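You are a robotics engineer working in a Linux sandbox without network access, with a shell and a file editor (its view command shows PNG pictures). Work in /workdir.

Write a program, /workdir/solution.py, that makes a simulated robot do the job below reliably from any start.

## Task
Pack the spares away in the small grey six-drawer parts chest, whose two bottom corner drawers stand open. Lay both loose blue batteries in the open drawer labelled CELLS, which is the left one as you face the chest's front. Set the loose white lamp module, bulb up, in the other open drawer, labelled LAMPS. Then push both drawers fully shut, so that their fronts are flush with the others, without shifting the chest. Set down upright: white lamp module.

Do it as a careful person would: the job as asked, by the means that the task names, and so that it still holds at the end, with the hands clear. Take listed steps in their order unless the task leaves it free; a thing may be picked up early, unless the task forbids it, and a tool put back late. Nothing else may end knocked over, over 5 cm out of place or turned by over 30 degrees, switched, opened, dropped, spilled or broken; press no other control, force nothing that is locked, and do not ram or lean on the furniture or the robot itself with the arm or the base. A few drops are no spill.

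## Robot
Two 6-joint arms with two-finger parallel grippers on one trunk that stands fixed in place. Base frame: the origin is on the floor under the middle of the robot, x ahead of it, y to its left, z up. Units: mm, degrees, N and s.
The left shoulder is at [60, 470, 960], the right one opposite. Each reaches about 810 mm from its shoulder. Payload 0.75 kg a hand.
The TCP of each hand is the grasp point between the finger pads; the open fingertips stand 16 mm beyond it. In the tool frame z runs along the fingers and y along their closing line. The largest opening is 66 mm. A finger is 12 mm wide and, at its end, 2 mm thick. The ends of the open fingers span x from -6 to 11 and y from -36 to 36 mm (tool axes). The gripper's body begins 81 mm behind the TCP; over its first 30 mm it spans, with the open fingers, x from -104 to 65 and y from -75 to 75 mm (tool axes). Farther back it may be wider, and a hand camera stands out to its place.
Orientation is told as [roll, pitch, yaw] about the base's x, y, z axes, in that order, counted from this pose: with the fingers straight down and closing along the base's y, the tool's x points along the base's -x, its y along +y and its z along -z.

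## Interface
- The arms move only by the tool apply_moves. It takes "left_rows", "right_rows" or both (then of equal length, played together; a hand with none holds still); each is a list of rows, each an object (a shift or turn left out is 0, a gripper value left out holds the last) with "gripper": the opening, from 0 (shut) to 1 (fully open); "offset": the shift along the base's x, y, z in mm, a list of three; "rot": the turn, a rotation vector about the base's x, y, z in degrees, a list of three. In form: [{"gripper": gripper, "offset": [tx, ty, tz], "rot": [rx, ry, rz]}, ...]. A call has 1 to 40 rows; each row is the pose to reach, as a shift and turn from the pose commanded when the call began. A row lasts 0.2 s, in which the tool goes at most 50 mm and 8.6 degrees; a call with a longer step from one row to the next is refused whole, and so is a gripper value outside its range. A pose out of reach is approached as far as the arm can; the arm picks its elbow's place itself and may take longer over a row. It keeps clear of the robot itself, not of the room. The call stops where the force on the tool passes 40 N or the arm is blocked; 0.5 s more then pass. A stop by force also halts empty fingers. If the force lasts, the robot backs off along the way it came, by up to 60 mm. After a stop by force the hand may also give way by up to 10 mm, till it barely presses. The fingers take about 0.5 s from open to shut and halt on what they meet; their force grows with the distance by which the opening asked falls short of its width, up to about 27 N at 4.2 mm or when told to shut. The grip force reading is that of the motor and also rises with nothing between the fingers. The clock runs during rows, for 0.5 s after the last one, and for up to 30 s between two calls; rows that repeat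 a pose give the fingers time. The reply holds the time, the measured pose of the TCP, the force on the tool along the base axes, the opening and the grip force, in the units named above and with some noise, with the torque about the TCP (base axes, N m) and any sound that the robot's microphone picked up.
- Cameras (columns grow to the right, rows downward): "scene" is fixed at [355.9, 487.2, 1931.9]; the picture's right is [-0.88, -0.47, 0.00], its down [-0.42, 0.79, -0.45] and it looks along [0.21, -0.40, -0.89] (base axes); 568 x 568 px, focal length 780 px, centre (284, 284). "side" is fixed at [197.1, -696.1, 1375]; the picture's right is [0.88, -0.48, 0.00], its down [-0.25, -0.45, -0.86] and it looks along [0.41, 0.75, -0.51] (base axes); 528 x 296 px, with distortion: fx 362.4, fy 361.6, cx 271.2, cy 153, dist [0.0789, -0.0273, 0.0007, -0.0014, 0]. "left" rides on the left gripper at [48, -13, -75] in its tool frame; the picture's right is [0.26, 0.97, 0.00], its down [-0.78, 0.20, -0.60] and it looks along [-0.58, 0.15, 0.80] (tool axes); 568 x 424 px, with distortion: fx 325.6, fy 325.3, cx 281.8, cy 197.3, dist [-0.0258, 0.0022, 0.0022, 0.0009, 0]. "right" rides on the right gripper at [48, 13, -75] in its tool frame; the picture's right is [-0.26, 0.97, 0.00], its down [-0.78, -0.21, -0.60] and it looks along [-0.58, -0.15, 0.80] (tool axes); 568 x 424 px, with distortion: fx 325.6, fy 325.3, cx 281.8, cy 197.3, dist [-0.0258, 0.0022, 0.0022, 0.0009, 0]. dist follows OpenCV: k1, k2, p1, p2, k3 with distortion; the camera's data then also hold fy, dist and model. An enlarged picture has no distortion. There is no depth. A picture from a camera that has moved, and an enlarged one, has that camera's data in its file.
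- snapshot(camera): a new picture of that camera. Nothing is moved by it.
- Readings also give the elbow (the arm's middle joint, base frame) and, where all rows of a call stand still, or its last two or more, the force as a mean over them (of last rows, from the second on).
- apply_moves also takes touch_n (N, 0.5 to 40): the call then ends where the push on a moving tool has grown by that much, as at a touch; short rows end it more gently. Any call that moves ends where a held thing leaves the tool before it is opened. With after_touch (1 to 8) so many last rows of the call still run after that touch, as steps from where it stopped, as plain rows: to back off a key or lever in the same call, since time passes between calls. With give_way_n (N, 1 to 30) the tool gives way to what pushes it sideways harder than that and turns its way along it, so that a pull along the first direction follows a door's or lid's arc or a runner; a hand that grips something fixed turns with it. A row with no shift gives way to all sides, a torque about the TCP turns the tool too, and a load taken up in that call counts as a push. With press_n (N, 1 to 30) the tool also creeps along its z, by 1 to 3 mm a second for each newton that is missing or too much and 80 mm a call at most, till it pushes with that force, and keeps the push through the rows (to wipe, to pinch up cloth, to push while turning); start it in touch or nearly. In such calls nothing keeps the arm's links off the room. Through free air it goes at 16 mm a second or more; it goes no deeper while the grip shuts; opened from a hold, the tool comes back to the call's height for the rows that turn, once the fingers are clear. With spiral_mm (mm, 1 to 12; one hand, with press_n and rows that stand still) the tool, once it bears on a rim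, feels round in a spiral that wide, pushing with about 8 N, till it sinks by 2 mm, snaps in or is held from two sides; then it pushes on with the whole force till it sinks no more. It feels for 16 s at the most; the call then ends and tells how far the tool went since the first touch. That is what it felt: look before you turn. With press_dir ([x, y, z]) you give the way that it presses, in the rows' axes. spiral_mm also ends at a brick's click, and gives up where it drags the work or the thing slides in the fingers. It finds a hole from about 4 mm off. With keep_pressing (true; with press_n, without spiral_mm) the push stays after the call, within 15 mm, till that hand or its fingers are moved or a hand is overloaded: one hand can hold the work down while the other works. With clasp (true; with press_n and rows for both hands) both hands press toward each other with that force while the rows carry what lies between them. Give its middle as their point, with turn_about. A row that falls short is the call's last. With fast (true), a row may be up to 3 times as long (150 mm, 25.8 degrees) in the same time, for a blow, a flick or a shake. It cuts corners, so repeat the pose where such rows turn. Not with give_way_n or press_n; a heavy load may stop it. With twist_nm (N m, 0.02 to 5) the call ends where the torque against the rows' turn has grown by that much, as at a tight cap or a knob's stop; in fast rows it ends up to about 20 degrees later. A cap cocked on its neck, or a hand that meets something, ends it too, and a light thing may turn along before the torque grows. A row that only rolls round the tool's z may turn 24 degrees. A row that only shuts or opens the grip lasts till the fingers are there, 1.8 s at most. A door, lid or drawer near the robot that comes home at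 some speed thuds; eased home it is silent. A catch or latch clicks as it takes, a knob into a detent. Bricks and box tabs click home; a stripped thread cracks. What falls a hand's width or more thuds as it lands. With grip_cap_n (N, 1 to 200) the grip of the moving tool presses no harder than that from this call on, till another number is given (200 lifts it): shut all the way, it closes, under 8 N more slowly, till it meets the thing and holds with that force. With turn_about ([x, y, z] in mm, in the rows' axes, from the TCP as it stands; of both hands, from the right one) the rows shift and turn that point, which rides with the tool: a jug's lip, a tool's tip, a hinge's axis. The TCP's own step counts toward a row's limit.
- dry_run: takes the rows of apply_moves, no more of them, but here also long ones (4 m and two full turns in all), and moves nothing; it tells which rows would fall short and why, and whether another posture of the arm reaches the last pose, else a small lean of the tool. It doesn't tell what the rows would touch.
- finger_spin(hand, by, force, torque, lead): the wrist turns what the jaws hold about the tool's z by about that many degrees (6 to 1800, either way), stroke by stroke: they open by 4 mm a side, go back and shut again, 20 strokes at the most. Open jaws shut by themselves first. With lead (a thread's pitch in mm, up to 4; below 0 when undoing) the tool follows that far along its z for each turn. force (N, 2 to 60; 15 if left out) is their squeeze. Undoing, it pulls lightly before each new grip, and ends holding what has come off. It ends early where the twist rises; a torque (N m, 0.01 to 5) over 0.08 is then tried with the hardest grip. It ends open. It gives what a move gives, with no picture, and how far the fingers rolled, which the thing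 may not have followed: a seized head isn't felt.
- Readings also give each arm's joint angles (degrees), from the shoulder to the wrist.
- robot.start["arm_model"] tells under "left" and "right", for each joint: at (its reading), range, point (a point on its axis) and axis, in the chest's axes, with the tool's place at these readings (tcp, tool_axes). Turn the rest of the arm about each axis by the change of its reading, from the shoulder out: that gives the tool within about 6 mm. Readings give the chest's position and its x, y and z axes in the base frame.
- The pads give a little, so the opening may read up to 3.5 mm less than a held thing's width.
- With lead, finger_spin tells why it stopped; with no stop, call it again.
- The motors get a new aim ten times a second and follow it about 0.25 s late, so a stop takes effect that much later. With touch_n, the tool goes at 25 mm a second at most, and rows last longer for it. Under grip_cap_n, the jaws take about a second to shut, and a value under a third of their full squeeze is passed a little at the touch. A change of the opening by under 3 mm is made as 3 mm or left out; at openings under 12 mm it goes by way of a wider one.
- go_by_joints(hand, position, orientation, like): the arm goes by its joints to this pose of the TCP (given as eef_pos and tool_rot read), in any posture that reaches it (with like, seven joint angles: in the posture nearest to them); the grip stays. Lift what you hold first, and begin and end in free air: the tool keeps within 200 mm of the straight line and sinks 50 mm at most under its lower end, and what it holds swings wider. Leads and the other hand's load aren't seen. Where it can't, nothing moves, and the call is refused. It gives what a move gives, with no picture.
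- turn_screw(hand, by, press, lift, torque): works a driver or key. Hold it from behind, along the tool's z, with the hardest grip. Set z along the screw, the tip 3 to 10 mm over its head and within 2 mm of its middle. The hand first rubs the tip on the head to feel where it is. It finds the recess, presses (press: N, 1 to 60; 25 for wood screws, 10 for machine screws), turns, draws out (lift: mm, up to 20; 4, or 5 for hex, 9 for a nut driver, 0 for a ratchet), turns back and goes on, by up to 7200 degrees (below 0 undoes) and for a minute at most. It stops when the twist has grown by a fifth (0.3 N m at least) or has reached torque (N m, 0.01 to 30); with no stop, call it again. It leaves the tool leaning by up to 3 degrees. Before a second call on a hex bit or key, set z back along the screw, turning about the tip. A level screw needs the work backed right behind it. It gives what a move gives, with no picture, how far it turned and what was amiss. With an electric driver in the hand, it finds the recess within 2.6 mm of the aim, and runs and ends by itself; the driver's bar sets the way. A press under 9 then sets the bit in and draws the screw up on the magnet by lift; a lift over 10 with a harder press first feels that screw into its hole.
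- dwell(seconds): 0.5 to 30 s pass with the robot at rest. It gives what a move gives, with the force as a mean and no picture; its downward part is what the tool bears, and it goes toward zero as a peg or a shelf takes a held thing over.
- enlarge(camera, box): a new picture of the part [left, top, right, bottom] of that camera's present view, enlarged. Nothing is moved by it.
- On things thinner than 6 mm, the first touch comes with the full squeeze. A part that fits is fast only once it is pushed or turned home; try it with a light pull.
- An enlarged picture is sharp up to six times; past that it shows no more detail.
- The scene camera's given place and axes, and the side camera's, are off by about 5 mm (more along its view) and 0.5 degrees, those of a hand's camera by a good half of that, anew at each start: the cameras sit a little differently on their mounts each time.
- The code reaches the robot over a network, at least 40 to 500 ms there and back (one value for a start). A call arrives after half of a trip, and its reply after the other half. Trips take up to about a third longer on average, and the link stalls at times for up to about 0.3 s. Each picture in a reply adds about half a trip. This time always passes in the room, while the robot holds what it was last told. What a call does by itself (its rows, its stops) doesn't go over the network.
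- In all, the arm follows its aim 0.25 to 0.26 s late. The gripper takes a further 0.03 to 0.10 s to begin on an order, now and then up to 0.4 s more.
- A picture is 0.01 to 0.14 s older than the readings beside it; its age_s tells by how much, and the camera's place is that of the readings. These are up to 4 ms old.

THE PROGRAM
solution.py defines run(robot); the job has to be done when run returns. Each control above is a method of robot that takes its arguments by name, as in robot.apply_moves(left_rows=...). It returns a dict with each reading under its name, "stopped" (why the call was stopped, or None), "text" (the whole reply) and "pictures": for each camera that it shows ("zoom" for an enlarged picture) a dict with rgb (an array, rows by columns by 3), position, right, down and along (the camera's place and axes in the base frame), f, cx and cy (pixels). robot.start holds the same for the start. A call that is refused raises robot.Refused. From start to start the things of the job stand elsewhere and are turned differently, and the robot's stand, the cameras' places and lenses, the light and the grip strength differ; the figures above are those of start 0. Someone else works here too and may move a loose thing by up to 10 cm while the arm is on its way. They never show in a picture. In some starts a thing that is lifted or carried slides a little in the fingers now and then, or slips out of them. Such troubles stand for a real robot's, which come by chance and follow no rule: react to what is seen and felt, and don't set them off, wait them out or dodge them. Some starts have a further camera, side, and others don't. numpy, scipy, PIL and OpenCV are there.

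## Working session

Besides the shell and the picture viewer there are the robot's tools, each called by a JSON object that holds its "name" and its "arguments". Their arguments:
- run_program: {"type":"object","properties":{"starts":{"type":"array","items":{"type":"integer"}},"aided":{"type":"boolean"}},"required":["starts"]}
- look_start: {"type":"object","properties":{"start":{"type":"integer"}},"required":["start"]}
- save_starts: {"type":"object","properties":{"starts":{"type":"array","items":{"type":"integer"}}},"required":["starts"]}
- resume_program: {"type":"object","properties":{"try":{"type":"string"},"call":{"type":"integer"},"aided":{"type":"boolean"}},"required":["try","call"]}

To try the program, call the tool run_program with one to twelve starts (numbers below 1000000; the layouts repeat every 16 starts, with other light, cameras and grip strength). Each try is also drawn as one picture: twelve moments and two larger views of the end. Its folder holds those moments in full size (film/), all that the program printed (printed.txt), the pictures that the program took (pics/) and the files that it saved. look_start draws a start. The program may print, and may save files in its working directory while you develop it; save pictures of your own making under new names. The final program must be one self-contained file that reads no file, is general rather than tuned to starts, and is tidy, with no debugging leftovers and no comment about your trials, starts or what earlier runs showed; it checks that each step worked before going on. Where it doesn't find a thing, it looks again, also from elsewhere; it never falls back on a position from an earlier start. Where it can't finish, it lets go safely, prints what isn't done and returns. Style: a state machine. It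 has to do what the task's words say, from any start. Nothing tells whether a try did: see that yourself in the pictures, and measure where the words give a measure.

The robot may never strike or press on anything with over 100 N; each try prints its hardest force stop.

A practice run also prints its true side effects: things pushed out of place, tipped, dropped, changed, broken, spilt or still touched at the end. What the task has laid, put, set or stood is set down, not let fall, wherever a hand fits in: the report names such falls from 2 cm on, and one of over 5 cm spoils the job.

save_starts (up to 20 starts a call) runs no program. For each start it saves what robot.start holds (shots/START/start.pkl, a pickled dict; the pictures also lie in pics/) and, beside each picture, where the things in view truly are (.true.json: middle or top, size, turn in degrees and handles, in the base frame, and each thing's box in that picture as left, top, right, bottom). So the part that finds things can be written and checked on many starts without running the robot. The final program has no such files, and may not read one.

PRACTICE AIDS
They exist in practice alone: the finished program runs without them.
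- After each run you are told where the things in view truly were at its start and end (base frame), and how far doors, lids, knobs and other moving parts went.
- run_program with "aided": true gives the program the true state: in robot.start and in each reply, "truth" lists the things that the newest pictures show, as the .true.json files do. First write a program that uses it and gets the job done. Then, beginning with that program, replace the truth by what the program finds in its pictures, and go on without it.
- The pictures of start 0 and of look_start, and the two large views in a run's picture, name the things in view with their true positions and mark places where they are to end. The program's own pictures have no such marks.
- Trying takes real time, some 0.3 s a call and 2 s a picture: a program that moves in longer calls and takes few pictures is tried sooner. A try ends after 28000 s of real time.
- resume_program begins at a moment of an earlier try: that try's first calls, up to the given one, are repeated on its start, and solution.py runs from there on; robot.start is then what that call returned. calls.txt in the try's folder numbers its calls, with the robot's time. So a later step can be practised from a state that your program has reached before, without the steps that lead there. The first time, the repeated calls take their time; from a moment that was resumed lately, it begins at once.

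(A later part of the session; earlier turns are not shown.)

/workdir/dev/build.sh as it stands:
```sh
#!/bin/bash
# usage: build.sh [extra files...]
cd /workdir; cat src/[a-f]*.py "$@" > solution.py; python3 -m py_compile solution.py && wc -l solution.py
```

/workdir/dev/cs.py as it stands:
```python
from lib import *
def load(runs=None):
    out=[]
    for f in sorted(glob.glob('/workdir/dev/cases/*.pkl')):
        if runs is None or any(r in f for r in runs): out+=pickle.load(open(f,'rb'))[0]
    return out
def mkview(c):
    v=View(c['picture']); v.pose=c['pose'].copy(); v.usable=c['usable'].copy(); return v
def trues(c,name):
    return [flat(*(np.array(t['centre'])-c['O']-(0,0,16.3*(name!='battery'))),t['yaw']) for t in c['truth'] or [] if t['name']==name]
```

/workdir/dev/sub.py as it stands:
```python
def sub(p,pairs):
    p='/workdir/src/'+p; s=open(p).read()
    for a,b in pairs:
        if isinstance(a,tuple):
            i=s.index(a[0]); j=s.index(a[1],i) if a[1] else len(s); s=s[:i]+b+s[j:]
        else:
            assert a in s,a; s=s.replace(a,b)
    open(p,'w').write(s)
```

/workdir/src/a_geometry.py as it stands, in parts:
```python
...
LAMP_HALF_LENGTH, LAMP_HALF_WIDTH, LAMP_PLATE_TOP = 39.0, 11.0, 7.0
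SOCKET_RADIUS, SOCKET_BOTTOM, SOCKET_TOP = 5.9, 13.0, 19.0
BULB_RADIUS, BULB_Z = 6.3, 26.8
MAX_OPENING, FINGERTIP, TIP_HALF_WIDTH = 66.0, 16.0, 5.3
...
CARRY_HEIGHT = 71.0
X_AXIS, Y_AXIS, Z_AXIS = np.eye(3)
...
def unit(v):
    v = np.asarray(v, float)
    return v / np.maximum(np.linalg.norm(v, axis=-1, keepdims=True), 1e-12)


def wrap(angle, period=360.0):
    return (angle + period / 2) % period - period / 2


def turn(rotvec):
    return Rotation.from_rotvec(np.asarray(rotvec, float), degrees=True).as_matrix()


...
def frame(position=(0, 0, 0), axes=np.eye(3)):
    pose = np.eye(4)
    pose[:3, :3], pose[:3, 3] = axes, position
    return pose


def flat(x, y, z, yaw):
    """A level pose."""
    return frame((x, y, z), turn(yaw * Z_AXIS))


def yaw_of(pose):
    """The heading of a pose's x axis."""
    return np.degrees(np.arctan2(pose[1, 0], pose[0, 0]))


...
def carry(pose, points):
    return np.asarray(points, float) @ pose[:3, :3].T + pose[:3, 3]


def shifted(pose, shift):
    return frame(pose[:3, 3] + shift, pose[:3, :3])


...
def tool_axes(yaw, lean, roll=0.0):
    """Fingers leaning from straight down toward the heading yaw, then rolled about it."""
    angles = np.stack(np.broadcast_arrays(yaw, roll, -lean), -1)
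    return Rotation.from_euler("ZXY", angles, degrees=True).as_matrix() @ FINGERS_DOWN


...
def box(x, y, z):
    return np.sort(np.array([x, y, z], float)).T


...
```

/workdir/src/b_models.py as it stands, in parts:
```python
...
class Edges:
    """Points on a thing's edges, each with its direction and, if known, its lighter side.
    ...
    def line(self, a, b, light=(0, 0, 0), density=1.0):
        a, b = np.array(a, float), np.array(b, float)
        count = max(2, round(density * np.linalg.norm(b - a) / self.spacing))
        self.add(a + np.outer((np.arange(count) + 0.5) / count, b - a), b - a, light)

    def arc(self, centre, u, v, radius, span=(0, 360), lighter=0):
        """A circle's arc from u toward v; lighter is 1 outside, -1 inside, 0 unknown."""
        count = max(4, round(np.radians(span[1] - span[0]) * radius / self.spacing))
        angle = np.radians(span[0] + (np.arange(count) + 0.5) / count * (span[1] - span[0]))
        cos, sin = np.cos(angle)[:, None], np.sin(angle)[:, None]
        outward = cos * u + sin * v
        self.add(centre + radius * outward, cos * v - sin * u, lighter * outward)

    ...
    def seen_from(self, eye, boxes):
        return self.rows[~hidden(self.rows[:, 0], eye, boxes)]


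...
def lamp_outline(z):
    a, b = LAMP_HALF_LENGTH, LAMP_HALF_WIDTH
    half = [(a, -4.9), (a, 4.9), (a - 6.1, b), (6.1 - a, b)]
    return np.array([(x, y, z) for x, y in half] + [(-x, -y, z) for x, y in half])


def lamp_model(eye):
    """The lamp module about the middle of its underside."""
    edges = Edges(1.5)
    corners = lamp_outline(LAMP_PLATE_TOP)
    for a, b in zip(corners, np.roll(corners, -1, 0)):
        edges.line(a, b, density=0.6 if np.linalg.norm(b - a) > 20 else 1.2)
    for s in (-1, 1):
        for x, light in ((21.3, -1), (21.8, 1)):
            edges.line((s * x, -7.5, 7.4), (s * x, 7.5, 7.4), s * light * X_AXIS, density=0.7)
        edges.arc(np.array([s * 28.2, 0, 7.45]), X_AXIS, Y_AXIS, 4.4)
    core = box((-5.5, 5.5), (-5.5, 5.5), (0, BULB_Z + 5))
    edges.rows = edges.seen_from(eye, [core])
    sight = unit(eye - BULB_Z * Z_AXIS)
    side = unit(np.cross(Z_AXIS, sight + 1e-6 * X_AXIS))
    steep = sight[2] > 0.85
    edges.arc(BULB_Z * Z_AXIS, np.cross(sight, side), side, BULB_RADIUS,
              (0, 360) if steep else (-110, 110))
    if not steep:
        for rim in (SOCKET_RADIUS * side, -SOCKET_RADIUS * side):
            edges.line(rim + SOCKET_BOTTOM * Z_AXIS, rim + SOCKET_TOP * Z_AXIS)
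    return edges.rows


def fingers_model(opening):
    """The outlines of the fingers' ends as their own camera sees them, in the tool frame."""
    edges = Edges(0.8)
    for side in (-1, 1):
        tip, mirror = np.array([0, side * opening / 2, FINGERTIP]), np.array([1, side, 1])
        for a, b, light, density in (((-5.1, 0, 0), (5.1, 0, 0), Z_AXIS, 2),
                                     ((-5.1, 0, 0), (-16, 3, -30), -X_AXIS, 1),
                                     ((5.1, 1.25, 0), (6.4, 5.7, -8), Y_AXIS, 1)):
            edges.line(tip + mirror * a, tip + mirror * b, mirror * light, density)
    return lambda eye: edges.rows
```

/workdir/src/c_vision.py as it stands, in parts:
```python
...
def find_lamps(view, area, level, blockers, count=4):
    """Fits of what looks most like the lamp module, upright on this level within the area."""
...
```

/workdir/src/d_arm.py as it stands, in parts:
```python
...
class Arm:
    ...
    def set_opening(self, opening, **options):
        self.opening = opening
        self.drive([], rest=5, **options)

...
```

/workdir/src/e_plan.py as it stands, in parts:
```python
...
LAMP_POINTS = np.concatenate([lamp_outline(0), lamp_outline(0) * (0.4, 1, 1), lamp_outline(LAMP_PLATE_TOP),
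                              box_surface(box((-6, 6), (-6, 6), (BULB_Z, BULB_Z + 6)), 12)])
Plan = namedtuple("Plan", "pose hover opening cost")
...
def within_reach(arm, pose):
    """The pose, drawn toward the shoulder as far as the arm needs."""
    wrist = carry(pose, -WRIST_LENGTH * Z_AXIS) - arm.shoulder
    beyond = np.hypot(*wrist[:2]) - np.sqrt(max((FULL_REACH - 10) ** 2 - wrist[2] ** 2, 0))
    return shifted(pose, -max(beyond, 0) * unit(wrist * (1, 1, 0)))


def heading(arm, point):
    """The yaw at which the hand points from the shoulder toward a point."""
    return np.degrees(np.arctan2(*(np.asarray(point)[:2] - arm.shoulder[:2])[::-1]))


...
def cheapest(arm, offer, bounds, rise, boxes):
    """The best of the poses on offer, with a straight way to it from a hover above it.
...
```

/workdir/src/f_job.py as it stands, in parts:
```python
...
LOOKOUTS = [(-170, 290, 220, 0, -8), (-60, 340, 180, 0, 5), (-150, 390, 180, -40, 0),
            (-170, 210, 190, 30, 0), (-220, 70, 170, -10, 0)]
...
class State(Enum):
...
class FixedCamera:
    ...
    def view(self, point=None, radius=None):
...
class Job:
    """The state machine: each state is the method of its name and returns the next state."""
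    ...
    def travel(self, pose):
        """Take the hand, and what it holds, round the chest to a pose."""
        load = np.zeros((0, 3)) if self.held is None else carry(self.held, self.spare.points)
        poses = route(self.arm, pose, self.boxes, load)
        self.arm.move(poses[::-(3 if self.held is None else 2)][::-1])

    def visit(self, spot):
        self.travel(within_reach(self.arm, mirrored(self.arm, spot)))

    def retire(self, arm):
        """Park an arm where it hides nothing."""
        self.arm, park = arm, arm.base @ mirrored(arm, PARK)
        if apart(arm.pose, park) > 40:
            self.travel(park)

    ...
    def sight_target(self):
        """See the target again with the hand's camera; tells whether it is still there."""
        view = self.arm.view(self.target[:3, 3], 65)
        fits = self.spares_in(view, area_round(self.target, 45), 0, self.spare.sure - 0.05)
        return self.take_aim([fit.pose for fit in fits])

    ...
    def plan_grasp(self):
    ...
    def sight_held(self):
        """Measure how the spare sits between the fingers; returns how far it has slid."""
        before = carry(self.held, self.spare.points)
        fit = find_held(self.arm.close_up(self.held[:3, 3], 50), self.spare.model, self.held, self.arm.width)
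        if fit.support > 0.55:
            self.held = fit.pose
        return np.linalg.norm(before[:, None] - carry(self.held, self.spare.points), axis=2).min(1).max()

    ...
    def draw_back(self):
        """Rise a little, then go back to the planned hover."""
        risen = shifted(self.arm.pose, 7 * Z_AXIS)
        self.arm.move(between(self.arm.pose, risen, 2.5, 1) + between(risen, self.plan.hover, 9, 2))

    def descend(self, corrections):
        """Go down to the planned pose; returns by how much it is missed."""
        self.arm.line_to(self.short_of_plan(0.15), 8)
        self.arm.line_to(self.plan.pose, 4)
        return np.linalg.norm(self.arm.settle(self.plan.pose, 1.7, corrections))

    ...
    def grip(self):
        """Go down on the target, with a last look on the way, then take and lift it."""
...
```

View /workdir/dev/v.png

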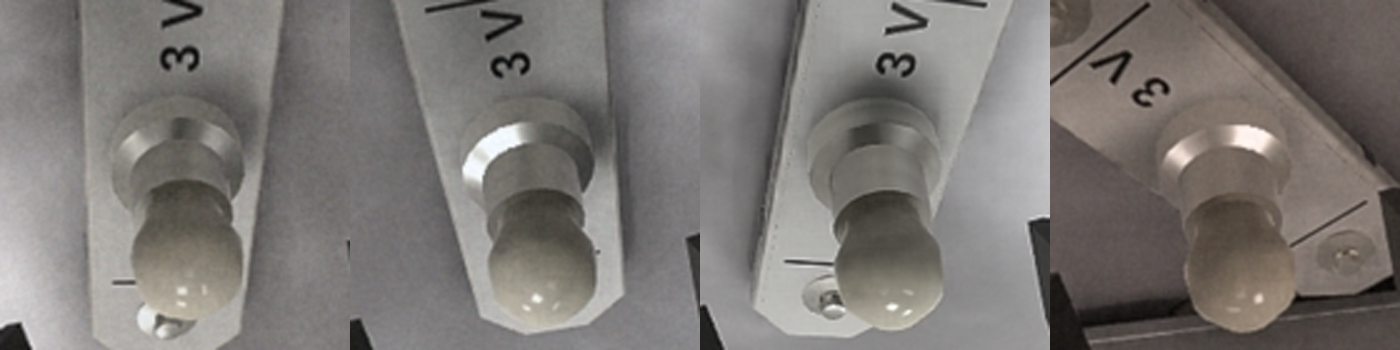

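```bash
cd /workdir/dev; python3 - <<'E'
from sub import sub
sub('a_geometry.py',[("SOCKET_RADIUS, SOCKET_BOTTOM, SOCKET_TOP = 5.9, 13.0, 19.0","COLLAR_RADIUS, SOCKET_RADIUS, SOCKET_BOTTOM, SOCKET_TOP = 8.0, 5.8, 12.7, 19.0")])
sub('b_models.py',[(('def lamp_model(','def fingers_model('),'''LAMP_BOXES = [box((-39, 39), (-4.9, 4.9), (0, LAMP_PLATE_TOP)), box((-33, 33), (-11, 11), (0, LAMP_PLATE_TOP))]


def lamp_model(eye):
    """The lamp module about the middle of its underside."""
    edges = Edges(1.5)
    sight = unit(eye - BULB_Z * Z_AXIS)
    side = unit(np.cross(Z_AXIS, sight + 1e-6 * X_AXIS))
    steep = abs(sight[2]) > 0.85
    for z in (LAMP_PLATE_TOP, 0)[:1 + (sight[2] < BOTTOM)]:
        corners = lamp_outline(z)
        for a, b in zip(corners, np.roll(corners, -1, 0)):
            edges.line(a, b, density=0.6 if np.linalg.norm(b - a) > 20 else 1.2)
    if sight[2] > 0.2:
        for s in (-1, 1):
            for x, light in ((21.3, -1), (21.8, 1)):
                edges.line((s * x, -7.5, 7.4), (s * x, 7.5, 7.4), s * light * X_AXIS, density=0.7)
            edges.arc(np.array([s * 28.2, 0, 7.45]), X_AXIS, Y_AXIS, 4.4)
    if not steep:
        for radius, z in ((COLLAR_RADIUS, 11.5), (SOCKET_RADIUS, SOCKET_BOTTOM)):
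            edges.arc(z * Z_AXIS, np.cross(side, Z_AXIS), side, radius, (-85, 85))
    edges.rows = edges.seen_from(eye, [box((-4, 4), (-4, 4), (0, BULB_Z + 5))])
    edges.arc(BULB_Z * Z_AXIS, np.cross(sight, side), side, BULB_RADIUS, (0, 360) if steep else (-110, 110))
    if not steep:
        for rim in (SOCKET_RADIUS * side, -SOCKET_RADIUS * side):
            edges.line(rim + SOCKET_BOTTOM * Z_AXIS, rim + SOCKET_TOP * Z_AXIS)
    return edges.seen_from(eye, LAMP_BOXES)

BOTTOM = 0.35

''')])
E
cat > t_lamp.py <<'E'
import lib
from cs import *
G=lamp_model.__globals__
def err(p,T):
    t=min(T,key=lambda t:np.linalg.norm(t[:3,3]-p[:3,3])); d=p[:3,3]-t[:3,3]
    return np.r_[d,wrap(yaw_of(p)-yaw_of(t),180)]
G['BOTTOM']=float(sys.argv[1]); R={}; F={}
for f in sorted(glob.glob('/workdir/dev/cases/*.pkl')):
  for c in pickle.load(open(f,'rb'))[0]:
    T=trues(c,'lamp module')
    if c['kind']!='LAMP' or not T: continue
    key=(c['camera'],c['zoom']); o=find_lamps(mkview(c),*c['args'])
    old=[y for y in c['out'] if np.linalg.norm(err(y[0],T)[:3])<12]; new=[x for x in o if np.linalg.norm(err(x.pose,T)[:3])<12]
    if old or new: R.setdefault(key,[]).append([old[0][1] if old else 0,new[0].support if new else 0,np.linalg.norm(err(old[0][0],T)[:3]) if old else np.nan,np.linalg.norm(err(new[0].pose,T)[:3]) if new else np.nan])
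    F.setdefault(key,[]).append([max([y[1] for y in c['out'] if np.linalg.norm(err(y[0],T)[:3])>=12],default=0),max([x.support for x in o if np.linalg.norm(err(x.pose,T)[:3])>=12],default=0)])
for k in R: a=np.array(R[k]); print(k,len(a),'old s, new s, old e, new e: mean',np.nanmean(a,0),'min',np.nanmin(a,0)[:2],'max',np.nanmax(a,0)[2:],'false',np.max(F[k],0))
E
export OMP_NUM_THREADS=1; python3 t_lamp.py 0.35 > h.txt & python3 t_lamp.py 2 > t.txt; wait; cat h.txt; echo; cat t.txt
cat > exp4.py <<'E'

# ==== dev: lay the lamp on its side and take pictures
def tip_over(job, yaw_end, where=None):
    job.stored['CELLS'] = [None, None]
    state = State.PARK
    while state is not State.AIM: state = getattr(job, state.name.lower())()
    arm = job.arm
    for _ in range(3):
        job.plan_grasp(); arm.opening = 40; job.travel(job.plan.hover); job.sight_target()
        lamp = job.target; ahead = heading(arm, lamp[:3, 3])
        yaw = ahead + wrap(yaw_of(lamp) + 90 - ahead, 180)
        def offer(axes, yaw, lean):
            position = lamp[:3, 3] + 17 * Z_AXIS - (FINGERTIP - 4) * axes[..., 2]
            return position, np.full(len(axes), 34.0), 0 * yaw, carry(lamp, LAMP_POINTS)
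        job.plan = cheapest(arm, offer, [(yaw, yaw), (42, 42), (0, 0)], CARRY_HEIGHT, job.boxes)
        arm.opening = 34; job.travel(job.plan.hover)
        if job.grip() is State.CARRY: break
    job.sight_held()
    axes = tool_axes(-80, -28); low = min((carry(job.held, LAMP_POINTS) @ axes.T)[:, 2].min(), -16)
    pose = frame((-60, -330, 2 - low), axes)
    if yaw_end is not None: pose = frame(pose[:3, 3], tool_axes(yaw_end, -28))
    if where is not None: pose[:2, 3] = where
    job.plan = Plan(pose, shifted(pose, 60 * Z_AXIS), 40, 0)
    job.travel(job.plan.hover); job.descend(1); arm.set_opening(40); job.held = None; job.draw_back()
    job.target = flat(*pose[:2, 3], 0, 0)
def _run(robot):
    job = Job(robot); seed = int(abs(robot.start['left_eef_pos'][0]) * 10) % 3
    tip_over(job, (-80, 95, -60)[seed]); arm = job.arm; arm.opening = MAX_OPENING
    p = job.target[:3, 3]
    for yaw, lean, back in ((15, 20, 30), (-50, 20, 30), (80, 15, 20), (15, 35, 50)):
        job.travel(within_reach(arm, frame(p + (0, 0, 90) - back * turn(yaw * Z_AXIS)[:, 0], tool_axes(yaw, lean))))
        _VIEWS.append(arm.view(p, 65))
    for spot in LOOKOUTS[:3]:
        job.visit(spot); _VIEWS.append(arm.view()); _VIEWS.append(arm.view(p, 55))
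    job.retire(arm); _VIEWS.append(job.scene.view()); _VIEWS.append(job.scene.view(p, 55))
    pics = [list(o['pictures'].values())[0] for n, t, k, o in robot.log if n in ('snapshot', 'enlarge')][-len(_VIEWS):]
    _pk.dump([dict(picture=q, pose=v.pose, usable=v.usable, p=p, base=arm.base, truth=robot.truth) for q, v in zip(pics, _VIEWS)], open('views.pkl', 'wb'))
_VIEWS = []
E
./build.sh dev/rec.py dev/exp4.py
```

```text
('right', False) 16 old s, new s, old e, new e: mean [0.79 0.78 1.2  1.14] min [0.58 0.59] max [3.79 3.4 ] false [0.41 0.45]
('right', True) 38 old s, new s, old e, new e: mean [0.9  0.88 1.26 1.18] min [0.8  0.76] max [2.87 1.93] false [0.39 0.38]
('scene', False) 5 old s, new s, old e, new e: mean [0.72 0.71 1.26 1.2 ] min [0.69 0.67] max [2.12 2.06] false [0.54 0.5 ]
('scene', True) 5 old s, new s, old e, new e: mean [0.91 0.9  4.06 3.91] min [0.88 0.86] max [5.7  5.71] false [0.42 0.42]

('right', False) 16 old s, new s, old e, new e: mean [0.79 0.67 1.2  1.26] min [0.58 0.  ] max [3.79 3.9 ] false [0.41 0.46]
('right', True) 38 old s, new s, old e, new e: mean [0.9  0.85 1.26 1.19] min [0.8  0.77] max [2.87 1.93] false [0.39 0.35]
('scene', False) 5 old s, new s, old e, new e: mean [0.72 0.57 1.26 1.38] min [0.69 0.  ] max [2.12 1.75] false [0.54 0.51]
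('scene', True) 5 old s, new s, old e, new e: mean [0.91 0.8  4.06 3.34] min [0.88 0.76] max [5.7  5.49] false [0.42 0.4 ]
1758 solution.py
```

{"name": "run_program", "arguments": {"starts": [17,19,25], "aided": true}}

```text
start 17: the program ran to its end; ended at 108 s after 54 calls; force stops 0; side effects: none; picture: runs/012_start17/film.png
truly, at the start (base frame, mm): battery middle [614.0, 238.0, 807.0], turned 176.0 degrees; inside of the cells drawer top [550.0, 108.0, 808.0], turned -90.0 degrees; battery middle [518.0, 288.0, 807.0], turned 151.0 degrees; lamp module middle [551.0, -214.0, 816.0], turned -178.0 degrees; inside of the lamps drawer top [550.0, -108.0, 808.0], turned -90.0 degrees; cells drawer middle [565.0, 108.0, 821.0], slid to 120.0 (shut 0.0, open 125.0); lamps drawer middle [565.0, -108.0, 821.0], slid to 120.0 (shut 0.0, open 125.0)
truly, at the end (base frame, mm): battery middle [614.0, 238.0, 807.0], turned 176.0 degrees; inside of the cells drawer top [550.0, 108.0, 808.0], turned -90.0 degrees; battery middle [518.0, 288.0, 807.0], turned 151.0 degrees; lamp module middle [551.0, -354.0, 816.0], turned -173.0 degrees; inside of the lamps drawer top [550.0, -108.0, 808.0], turned -90.0 degrees; cells drawer middle [565.0, 108.0, 821.0], slid to 120.0 (shut 0.0, open 125.0); lamps drawer middle [565.0, -108.0, 821.0], slid to 120.0 (shut 0.0, open 125.0)
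truly, parts that move: cells drawer slides from 0 (shut) to 125 (open) mm: 120 at the start, 120 to 120 on the way, 120 at the end; lamps drawer slides from 0 (shut) to 125 (open) mm: 120 at the start, 120 to 120 on the way, 120 at the end; leds drawer slides from 0 (shut) to 125 (open) mm: 0 at the start, 0 to 0 on the way, 0 at the end; fuses drawer slides from 0 (shut) to 125 (open) mm: 0 at the start, 0 to 0 on the way, 0 at the end; resistors drawer slides from 0 (shut) to 125 (open) mm: 0 at the start, 0 to 0 on the way, 0 at the end; links drawer slides from 0 (shut) to 125 (open) mm: 0 at the start, 0 to 0 on the way, 0 at the end

start 19: the program ran to its end; ended at 113 s after 60 calls; force stops 0; side effects: spare lamp tipped; picture: runs/012_start19/film.png
truly, at the start (base frame, mm): battery middle [500.0, 387.0, 807.0], turned 164.0 degrees; inside of the cells drawer top [550.0, 158.0, 808.0], turned -90.0 degrees; battery middle [711.0, 298.0, 807.0], turned -18.0 degrees; lamp module middle [579.0, -193.0, 816.0], turned -123.0 degrees; inside of the lamps drawer top [550.0, -58.0, 808.0], turned -90.0 degrees; cells drawer middle [565.0, 158.0, 821.0], slid to 120.0 (shut 0.0, open 125.0); lamps drawer middle [565.0, -58.0, 821.0], slid to 120.0 (shut 0.0, open 125.0); links drawer middle [685.0, 158.0, 883.0], slid to 0.0 (shut 0.0, open 125.0); fuses drawer middle [685.0, 50.0, 883.0], slid to 0.0 (shut 0.0, open 125.0); leds drawer middle [685.0, -58.0, 883.0], slid to 0.0 (shut 0.0, open 125.0); parts chest middle [690.0, 50.0, 864.0], turned -90.0 degrees; resistors drawer middle [685.0, 50.0, 821.0], slid to 0.0 (shut 0.0, open 125.0)
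truly, at the end (base frame, mm): battery middle [500.0, 387.0, 807.0], turned 164.0 degrees; inside of the cells drawer top [550.0, 158.0, 808.0], turned -90.0 degrees; battery middle [711.0, 298.0, 807.0], turned -18.0 degrees; lamp module middle [551.0, -275.0, 809.0], turned -169.0 degrees; inside of the lamps drawer top [550.0, -58.0, 808.0], turned -90.0 degrees; cells drawer middle [565.0, 158.0, 821.0], slid to 120.0 (shut 0.0, open 125.0); lamps drawer middle [565.0, -58.0, 821.0], slid to 120.0 (shut 0.0, open 125.0)
truly, parts that move: cells drawer slides from 0 (shut) to 125 (open) mm: 120 at the start, 120 to 120 on the way, 120 at the end; lamps drawer slides from 0 (shut) to 125 (open) mm: 120 at the start, 120 to 120 on the way, 120 at the end; links drawer slides from 0 (shut) to 125 (open) mm: 0 at the start, 0 to 0 on the way, 0 at the end; fuses drawer slides from 0 (shut) to 125 (open) mm: 0 at the start, 0 to 0 on the way, 0 at the end; leds drawer slides from 0 (shut) to 125 (open) mm: 0 at the start, 0 to 0 on the way, 0 at the end; resistors drawer slides from 0 (shut) to 125 (open) mm: 0 at the start, 0 to 0 on the way, 0 at the end

start 25: the program ran to its end; ended at 121 s after 56 calls; force stops 0; side effects: spare lamp tipped; picture: runs/012_start25/film.png
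truly, at the start (base frame, mm): battery middle [618.0, 274.0, 807.0], turned -37.0 degrees; inside of the cells drawer top [600.0, 58.0, 808.0], turned -90.0 degrees; battery middle [552.0, 204.0, 807.0], turned 54.0 degrees; lamp module middle [574.0, -321.0, 816.0], turned -173.0 degrees; inside of the lamps drawer top [600.0, -158.0, 808.0], turned -90.0 degrees; cells drawer middle [615.0, 58.0, 821.0], slid to 120.0 (shut 0.0, open 125.0); lamps drawer middle [615.0, -158.0, 821.0], slid to 120.0 (shut 0.0, open 125.0); leds drawer middle [735.0, -158.0, 883.0], slid to 0.0 (shut 0.0, open 125.0)
truly, at the end (base frame, mm): battery middle [618.0, 274.0, 807.0], turned -37.0 degrees; inside of the cells drawer top [600.0, 58.0, 808.0], turned -90.0 degrees; battery middle [552.0, 204.0, 807.0], turned 54.0 degrees; lamp module middle [599.0, -382.0, 809.0], turned -175.0 degrees; inside of the lamps drawer top [600.0, -158.0, 808.0], turned -90.0 degrees; cells drawer middle [615.0, 58.0, 821.0], slid to 120.0 (shut 0.0, open 125.0); lamps drawer middle [615.0, -158.0, 821.0], slid to 120.0 (shut 0.0, open 125.0)
truly, parts that move: cells drawer slides from 0 (shut) to 125 (open) mm: 120 at the start, 120 to 120 on the way, 120 at the end; lamps drawer slides from 0 (shut) to 125 (open) mm: 120 at the start, 120 to 120 on the way, 120 at the end; leds drawer slides from 0 (shut) to 125 (open) mm: 0 at the start, 0 to 0 on the way, 0 at the end; fuses drawer slides from 0 (shut) to 125 (open) mm: 0 at the start, 0 to 0 on the way, 0 at the end; resistors drawer slides from 0 (shut) to 125 (open) mm: 0 at the start, 0 to 0 on the way, 0 at the end; links drawer slides from 0 (shut) to 125 (open) mm: 0 at the start, 0 to 0 on the way, 0 at the end
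```

```bash
cd /workdir; ls; ls dev src runs; wc -l src/*.py; cat dev/build.sh
```

```text
__pycache__
dev
pics
runs
shots
solution.py
src
start0
dev:
an1.py
an2.py
an3.py
base.py
build.sh
cases
cs.py
dim1.py
dim2.py
dim3.py
dim4.py
drw.py
exp1.py
exp2.py
exp3.py
exp4.py
h.txt
kin.py
lagfit.py
lags.pkl
lay.py
lib.py
m_left.png
m_right.png
m_scene0.png
m_scene1.png
m_side.png
mont.py
plot.py
rec.py
replay.py
show.py
sub.py
t.txt
t1.py
t2.py
t3.py
t_cell.py
t_held.py
t_lamp.py
t_plan.py
t_scene.py
tile.py
tr.py
v.png
v2.png
v_cell.py
vis0.py

runs:
002_start10
003_start11
004_start11
005_start2
006_start0
006_start3
007_start3
008_start0
008_start7
009_start1
010_start0
010_start10
010_start13
010_start2
010_start4
010_start9
011_start15
011_start16
011_start26
011_start30
011_start5
011_start6
011_start8
011_start9
012_start17
012_start19
012_start25

src:
a_geometry.py
b_models.py
c_vision.py
d_arm.py
e_plan.py
f_job.py
  208 src/a_geometry.py
  162 src/b_models.py
  364 src/c_vision.py
  227 src/d_arm.py
  243 src/e_plan.py
  449 src/f_job.py
 1653 total
#!/bin/bash
# usage: build.sh [extra files...]
cd /workdir; cat src/[a-f]*.py "$@" > solution.py; python3 -m py_compile solution.py && wc -l solution.py
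```

```bash
cd /workdir; cat src/a_geometry.py src/b_models.py
```

```text
"""Pack two batteries and a lamp module into the parts chest and shut its drawers.

All planning is done in the chest's frame: the origin lies on the table under the
middle of the chest's front, x points into the chest, y to the left, z up (mm, degrees).
The cameras find things by fitting edge models of them; the same fits calibrate each
hand's camera against its fingers and each arm against the chest.
"""
from collections import Counter, namedtuple
from enum import Enum, auto
from itertools import product

import cv2
import numpy as np
from scipy.optimize import differential_evolution, least_squares
from scipy.spatial.transform import Rotation

# ------------------------------------------------------------------ the things

TABLE_HEIGHT = 800.0
CHEST_DEPTH, CHEST_HALF_WIDTH, CHEST_HEIGHT = 170.0, 164.0, 128.0
COLUMN_PITCH, ROW_PITCH = 108.0, 62.0
DRAWER_Y = {"CELLS": COLUMN_PITCH, "LAMPS": -COLUMN_PITCH}
DRAWER_HALF_WIDTH, DRAWER_WALL, DRAWER_LENGTH = 50.7, 2.2, 160.0
DRAWER_BOTTOM, DRAWER_FLOOR, DRAWER_RIM = 5.5, 8.0, 55.4
FRONT_TOP, FRONT_THICKNESS, FRONT_PROUD = 61.5, 3.0, 1.5
DRAWER_TRAVEL = 125.0
LABEL_HALF_WIDTH, LABEL_BOTTOM, LABEL_TOP = 35.1, 38.4, 54.5
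KNOB_LENGTH, KNOB_Z, KNOB_RADIUS = 20.0, 22.7, 7.6

CELL_RADIUS, CELL_HALF_LENGTH, CELL_BLUE_END = 7.05, 24.3, 11.3
LAMP_HALF_LENGTH, LAMP_HALF_WIDTH, LAMP_PLATE_TOP = 39.0, 11.0, 7.0
COLLAR_RADIUS, SOCKET_RADIUS, SOCKET_BOTTOM, SOCKET_TOP = 8.0, 5.8, 12.7, 19.0
BULB_RADIUS, BULB_Z = 6.3, 26.8

MAX_OPENING, FINGERTIP, TIP_HALF_WIDTH = 66.0, 16.0, 5.3
WRIST_LENGTH, ARM_LENGTH, EASY_REACH, FULL_REACH = 200.0, 606.0, 540.0, 588.0
CARRY_HEIGHT = 71.0

X_AXIS, Y_AXIS, Z_AXIS = np.eye(3)
CORE = np.outer(np.arange(-18, 19, 3), X_AXIS)  # points along the middle of a spare
FINGERS_DOWN = np.diag([-1.0, 1.0, -1.0])


# ------------------------------------------------------------------ geometry

def unit(v):
    v = np.asarray(v, float)
    return v / np.maximum(np.linalg.norm(v, axis=-1, keepdims=True), 1e-12)


def wrap(angle, period=360.0):
    return (angle + period / 2) % period - period / 2


def turn(rotvec):
    return Rotation.from_rotvec(np.asarray(rotvec, float), degrees=True).as_matrix()


def turn_of(matrix):
    return Rotation.from_matrix(matrix).as_rotvec(degrees=True)


def frame(position=(0, 0, 0), axes=np.eye(3)):
    pose = np.eye(4)
    pose[:3, :3], pose[:3, 3] = axes, position
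    return pose


def flat(x, y, z, yaw):
    """A level pose."""
    return frame((x, y, z), turn(yaw * Z_AXIS))


def yaw_of(pose):
    """The heading of a pose's x axis."""
    return np.degrees(np.arctan2(pose[1, 0], pose[0, 0]))


def inverse(pose):
    return frame(-pose[:3, :3].T @ pose[:3, 3], pose[:3, :3].T)


def carry(pose, points):
    return np.asarray(points, float) @ pose[:3, :3].T + pose[:3, 3]


def shifted(pose, shift):
    return frame(pose[:3, 3] + shift, pose[:3, :3])


def motion(step, pivot):
    """The rigid motion that turns by step[3:] about the pivot and shifts by step[:3]."""
    axes = turn(step[3:])
    return frame(pivot - axes @ pivot + step[:3], axes)


def difference(start, end):
    """Shift and rotation vector from one pose to another."""
    return np.r_[end[:3, 3] - start[:3, 3], turn_of(end[:3, :3] @ start[:3, :3].T)]


def tool_axes(yaw, lean, roll=0.0):
    """Fingers leaning from straight down toward the heading yaw, then rolled about it."""
    angles = np.stack(np.broadcast_arrays(yaw, roll, -lean), -1)
    return Rotation.from_euler("ZXY", angles, degrees=True).as_matrix() @ FINGERS_DOWN


def tool_pose(x, y, z, yaw, lean, roll=0.0):
    return frame((x, y, z), tool_axes(yaw, lean, roll))


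def coordinates(pose):
    """A tool pose as x, y, z, yaw, lean and roll."""
    yaw, roll, pitch = Rotation.from_matrix(pose[:3, :3] @ FINGERS_DOWN).as_euler("ZXY", degrees=True)
    return np.r_[pose[:3, 3], yaw, -pitch, roll]


def between(start, end, longest, widest):
    """Evenly spaced tool poses after start, up to and including end."""
    a, b = coordinates(start), coordinates(end)
    count = int(max(1, np.ceil(np.linalg.norm((b - a)[:3]) / longest),
                    np.ceil(np.abs(b - a)[3:].sum() / widest)))
    return [tool_pose(*p) for p in np.linspace(a, b, count + 1)[1:]]


def box(x, y, z):
    return np.sort(np.array([x, y, z], float)).T


def box_surface(bounds, spacing):
    """A grid of points on a box's faces."""
    grid = np.array(list(product(*(np.linspace(low, high, int(np.ceil((high - low) / spacing)) + 1)
                                   for low, high in bounds.T))))
    return grid[((grid == bounds[0]) | (grid == bounds[1])).any(1)]


def clearance(clouds, boxes):
    """How far each cloud of points keeps from the boxes; below zero where it enters one."""
    clouds = np.ascontiguousarray(np.moveaxis(clouds, -1, 0), np.float32)
    least = np.full(clouds.shape[1:-1], 99.0)
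    for low, high in np.asarray(boxes, np.float32):
        out = [np.maximum(low[k] - clouds[k], clouds[k] - high[k]) for k in range(3)]
        gap = np.sqrt(sum(np.maximum(part, 0) ** 2 for part in out))
        least = np.minimum(least, (gap + np.minimum(np.maximum.reduce(out), 0)).min(-1))
    return least


def hidden(points, eye, boxes):
    """Which points are hidden from the eye by a box."""
    sight = eye - points
    sight[np.abs(sight) < 1e-9] = 1e-9
    result = np.zeros(len(points), bool)
    for low, high in boxes:
        a, b = (low + 0.15 - points) / sight, (high - 0.15 - points) / sight
        enter, leave = np.minimum(a, b).max(1), np.maximum(a, b).min(1)
        result |= (leave > np.maximum(enter, 0)) & (enter < 1)
    return result


def knob_box(face, y, z):
    return box((face - KNOB_LENGTH, face), (y - KNOB_RADIUS, y + KNOB_RADIUS),
               (z + KNOB_Z - KNOB_RADIUS, z + KNOB_Z + KNOB_RADIUS))


def drawer_boxes(name, out):
    y, face = DRAWER_Y[name], -out - FRONT_PROUD
    across = (y - DRAWER_HALF_WIDTH, y + DRAWER_HALF_WIDTH)
    along = (face, face + DRAWER_LENGTH)
    walls = [box(along, (edge, edge + side * DRAWER_WALL), (DRAWER_BOTTOM, DRAWER_RIM))
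             for edge, side in zip(across, (1, -1))]
    return walls + [box((face, face + FRONT_THICKNESS), across, (DRAWER_BOTTOM, FRONT_TOP)),
                    knob_box(face, y, 0)]


def chest_boxes(drawers):
    """The chest as boxes; drawers tells how far each corner drawer stands out."""
    depth, half = (0, CHEST_DEPTH), CHEST_HALF_WIDTH
    boxes = [box(depth, (-half, half), (ROW_PITCH, CHEST_HEIGHT)),
             box(depth, (-56, 56), (0, ROW_PITCH)),
             box((CHEST_DEPTH - 4, CHEST_DEPTH), (-half, half), (0, ROW_PITCH)),
             knob_box(-FRONT_PROUD, 0, 0)]
    boxes += [box(depth, (s * half, s * (half - 4)), (0, ROW_PITCH)) for s in (-1, 1)]
    boxes += [knob_box(-FRONT_PROUD, k * COLUMN_PITCH, ROW_PITCH) for k in (-1, 0, 1)]
    for name, out in drawers.items():
        boxes += drawer_boxes(name, out)
    return boxes


def finger_corners(side, opening):
    """Cross-sections of one finger in the tool frame, from the tip backward."""
    sections = [(FINGERTIP, TIP_HALF_WIDTH, 0, 2), (-33, 23, 4.5, 26), (-52, 29, 6, 28),
                (-64, 20, 6, 29), (-78, 20, 6, 29)]
    return np.array([[(sx * half, side * (opening / 2 + y), z)
                      for sx, y in ((-1, inner), (1, inner), (1, outer), (-1, outer))]
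                     for z, half, inner, outer in sections])


def finger_boxes(opening):
    """The ends of both fingers as stacks of boxes in the tool frame."""
    boxes = []
    for side in (-1, 1):
        tip, root = finger_corners(side, opening)[:2]
        for share in np.arange(0.5, 5) / 5:
            section = tip + share * (root - tip)
            boxes.append(np.array([section.min(0) - 5 * Z_AXIS, section.max(0) + 5 * Z_AXIS]))
    return boxes


# ------------------------------------------------------------------ edge models

BLUER = 2


class Edges:
    """Points on a thing's edges, each with its direction and, if known, its lighter side.

    That side is given as a unit vector; one of length BLUER gives the bluer side instead.
    """

    def __init__(self, spacing):
        self.spacing = spacing
        self.rows = np.zeros((0, 3, 3))

    def add(self, points, tangents, light):
        rows = np.stack(np.broadcast_arrays(points, unit(tangents), np.asarray(light, float)), 1)
        self.rows = np.concatenate([self.rows, rows])

    def line(self, a, b, light=(0, 0, 0), density=1.0):
        a, b = np.array(a, float), np.array(b, float)
        count = max(2, round(density * np.linalg.norm(b - a) / self.spacing))
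        self.add(a + np.outer((np.arange(count) + 0.5) / count, b - a), b - a, light)

    def arc(self, centre, u, v, radius, span=(0, 360), lighter=0):
        """A circle's arc from u toward v; lighter is 1 outside, -1 inside, 0 unknown."""
        count = max(4, round(np.radians(span[1] - span[0]) * radius / self.spacing))
        angle = np.radians(span[0] + (np.arange(count) + 0.5) / count * (span[1] - span[0]))
        cos, sin = np.cos(angle)[:, None], np.sin(angle)[:, None]
        outward = cos * u + sin * v
        self.add(centre + radius * outward, cos * v - sin * u, lighter * outward)

    def panel(self, x, y, half_width, bottom, top, lighter=0):
        """A rectangle parallel to the chest's front; lighter is 1 if its inside is."""
        for s, z in ((1, bottom), (-1, top)):
            self.line((x, y - half_width, z), (x, y + half_width, z), s * lighter * Z_AXIS)
            side = y - s * half_width
            self.line((x, side, bottom), (x, side, top), s * lighter * Y_AXIS)

    def seen_from(self, eye, boxes):
        return self.rows[~hidden(self.rows[:, 0], eye, boxes)]


def add_front(edges, y, z, out):
    face, half = -out - FRONT_PROUD, DRAWER_HALF_WIDTH
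    edges.panel(face, y, half, z + DRAWER_BOTTOM, z + FRONT_TOP, lighter=int(out < 2))
    edges.panel(face, y, LABEL_HALF_WIDTH, z + LABEL_BOTTOM, z + LABEL_TOP)
    if out >= 2:
        back = face + FRONT_THICKNESS
        edges.line((back, y - half, FRONT_TOP), (back, y + half, FRONT_TOP), -X_AXIS)


def add_rims(edges, y, out):
    if out >= 20:
        for s, (wall, light) in product((-1, 1), ((0, -1), (DRAWER_WALL, 1))):
            side = y + s * (DRAWER_HALF_WIDTH - wall)
            edges.line((8 - out, side, DRAWER_RIM), (-3, side, DRAWER_RIM), s * light * Y_AXIS)


def chest_model(drawers, unsure=None):
    """The chest with its corner drawers this far out, less the front of the unsure one."""
    edges = Edges(5.0)
    half, top = CHEST_HALF_WIDTH, CHEST_HEIGHT
    for x in (0, CHEST_DEPTH):
        edges.line((x, -half, top), (x, half, top))
    for y in (-half, half):
        edges.line((0, y, top), (CHEST_DEPTH, y, top))
        for x in (0, CHEST_DEPTH):
            edges.line((x, y, 0), (x, y, top))
    add_front(edges, 0, 0, 0)
    for k in (-1, 0, 1):
        add_front(edges, k * COLUMN_PITCH, ROW_PITCH, 0)
    for name, out in drawers.items():
        add_rims(edges, DRAWER_Y[name], out)
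        if name != unsure:
            add_front(edges, DRAWER_Y[name], 0, out)
    boxes = chest_boxes(drawers)
    return lambda eye: edges.seen_from(eye, boxes)


def drawer_model(name, out):
    edges = Edges(3.0)
    add_front(edges, DRAWER_Y[name], 0, out)
    boxes = chest_boxes({name: out})
    return lambda eye: edges.seen_from(eye, boxes)


def cell_model(eye):
    """A battery about its middle; it lies along x with its grey cap at +x."""
    edges = Edges(1.0)
    up = unit(eye * (0, 1, 1))
    side = np.cross(X_AXIS, up)
    limb = np.degrees(np.arccos(min(0.5, CELL_RADIUS / np.hypot(eye[1], eye[2]))))
    start, border, end = np.outer((-CELL_HALF_LENGTH, CELL_BLUE_END, CELL_HALF_LENGTH), X_AXIS)
    for angle in np.radians((-limb, limb)):
        outward = np.cos(angle) * up + np.sin(angle) * side
        rim = CELL_RADIUS * outward
        edges.line(rim + start, rim + border, -BLUER * outward, density=0.7)
        edges.line(rim + border, rim + end, density=0.7)
    for centre, blue_side in ((start, 1), (border, -1), (end, 0)):
        first = len(edges.rows)
        edges.arc(centre, up, side, CELL_RADIUS, (-0.85 * limb, 0.85 * limb))
        edges.rows[first:, 2] = BLUER * blue_side * X_AXIS
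    if abs(eye[0]) > CELL_HALF_LENGTH + 0.3 * np.hypot(eye[1], eye[2]):
        edges.arc(np.sign(eye[0]) * end, up, side, CELL_RADIUS, (limb, 360 - limb))
    return edges.rows


def sleeve_model(eye):
    """The outline of a battery's blue part."""
    rows = cell_model(eye)
    return rows[rows[:, 2].any(1)]


def lamp_outline(z):
    a, b = LAMP_HALF_LENGTH, LAMP_HALF_WIDTH
    half = [(a, -4.9), (a, 4.9), (a - 6.1, b), (6.1 - a, b)]
    return np.array([(x, y, z) for x, y in half] + [(-x, -y, z) for x, y in half])


LAMP_BOXES = [box((-39, 39), (-4.9, 4.9), (0, LAMP_PLATE_TOP)), box((-33, 33), (-11, 11), (0, LAMP_PLATE_TOP))]


def lamp_model(eye):
    """The lamp module about the middle of its underside."""
    edges = Edges(1.5)
    sight = unit(eye - BULB_Z * Z_AXIS)
    side = unit(np.cross(Z_AXIS, sight + 1e-6 * X_AXIS))
    steep = abs(sight[2]) > 0.85
    for z in (LAMP_PLATE_TOP, 0)[:1 + (sight[2] < BOTTOM)]:
        corners = lamp_outline(z)
        for a, b in zip(corners, np.roll(corners, -1, 0)):
            edges.line(a, b, density=0.6 if np.linalg.norm(b - a) > 20 else 1.2)
    if sight[2] > 0.2:
        for s in (-1, 1):
            for x, light in ((21.3, -1), (21.8, 1)):
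                edges.line((s * x, -7.5, 7.4), (s * x, 7.5, 7.4), s * light * X_AXIS, density=0.7)
            edges.arc(np.array([s * 28.2, 0, 7.45]), X_AXIS, Y_AXIS, 4.4)
    if not steep:
        for radius, z in ((COLLAR_RADIUS, 11.5), (SOCKET_RADIUS, SOCKET_BOTTOM)):
            edges.arc(z * Z_AXIS, np.cross(side, Z_AXIS), side, radius, (-85, 85))
    edges.rows = edges.seen_from(eye, [box((-4, 4), (-4, 4), (0, BULB_Z + 5))])
    edges.arc(BULB_Z * Z_AXIS, np.cross(sight, side), side, BULB_RADIUS, (0, 360) if steep else (-110, 110))
    if not steep:
        for rim in (SOCKET_RADIUS * side, -SOCKET_RADIUS * side):
            edges.line(rim + SOCKET_BOTTOM * Z_AXIS, rim + SOCKET_TOP * Z_AXIS)
    return edges.seen_from(eye, LAMP_BOXES)

BOTTOM = 0.35

def fingers_model(opening):
    """The outlines of the fingers' ends as their own camera sees them, in the tool frame."""
    edges = Edges(0.8)
    for side in (-1, 1):
        tip, mirror = np.array([0, side * opening / 2, FINGERTIP]), np.array([1, side, 1])
        for a, b, light, density in (((-5.1, 0, 0), (5.1, 0, 0), Z_AXIS, 2),
                                     ((-5.1, 0, 0), (-16, 3, -30), -X_AXIS, 1),
                                     ((5.1, 1.25, 0), (6.4, 5.7, -8), Y_AXIS, 1)):
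            edges.line(tip + mirror * a, tip + mirror * b, mirror * light, density)
    return lambda eye: edges.rows
```

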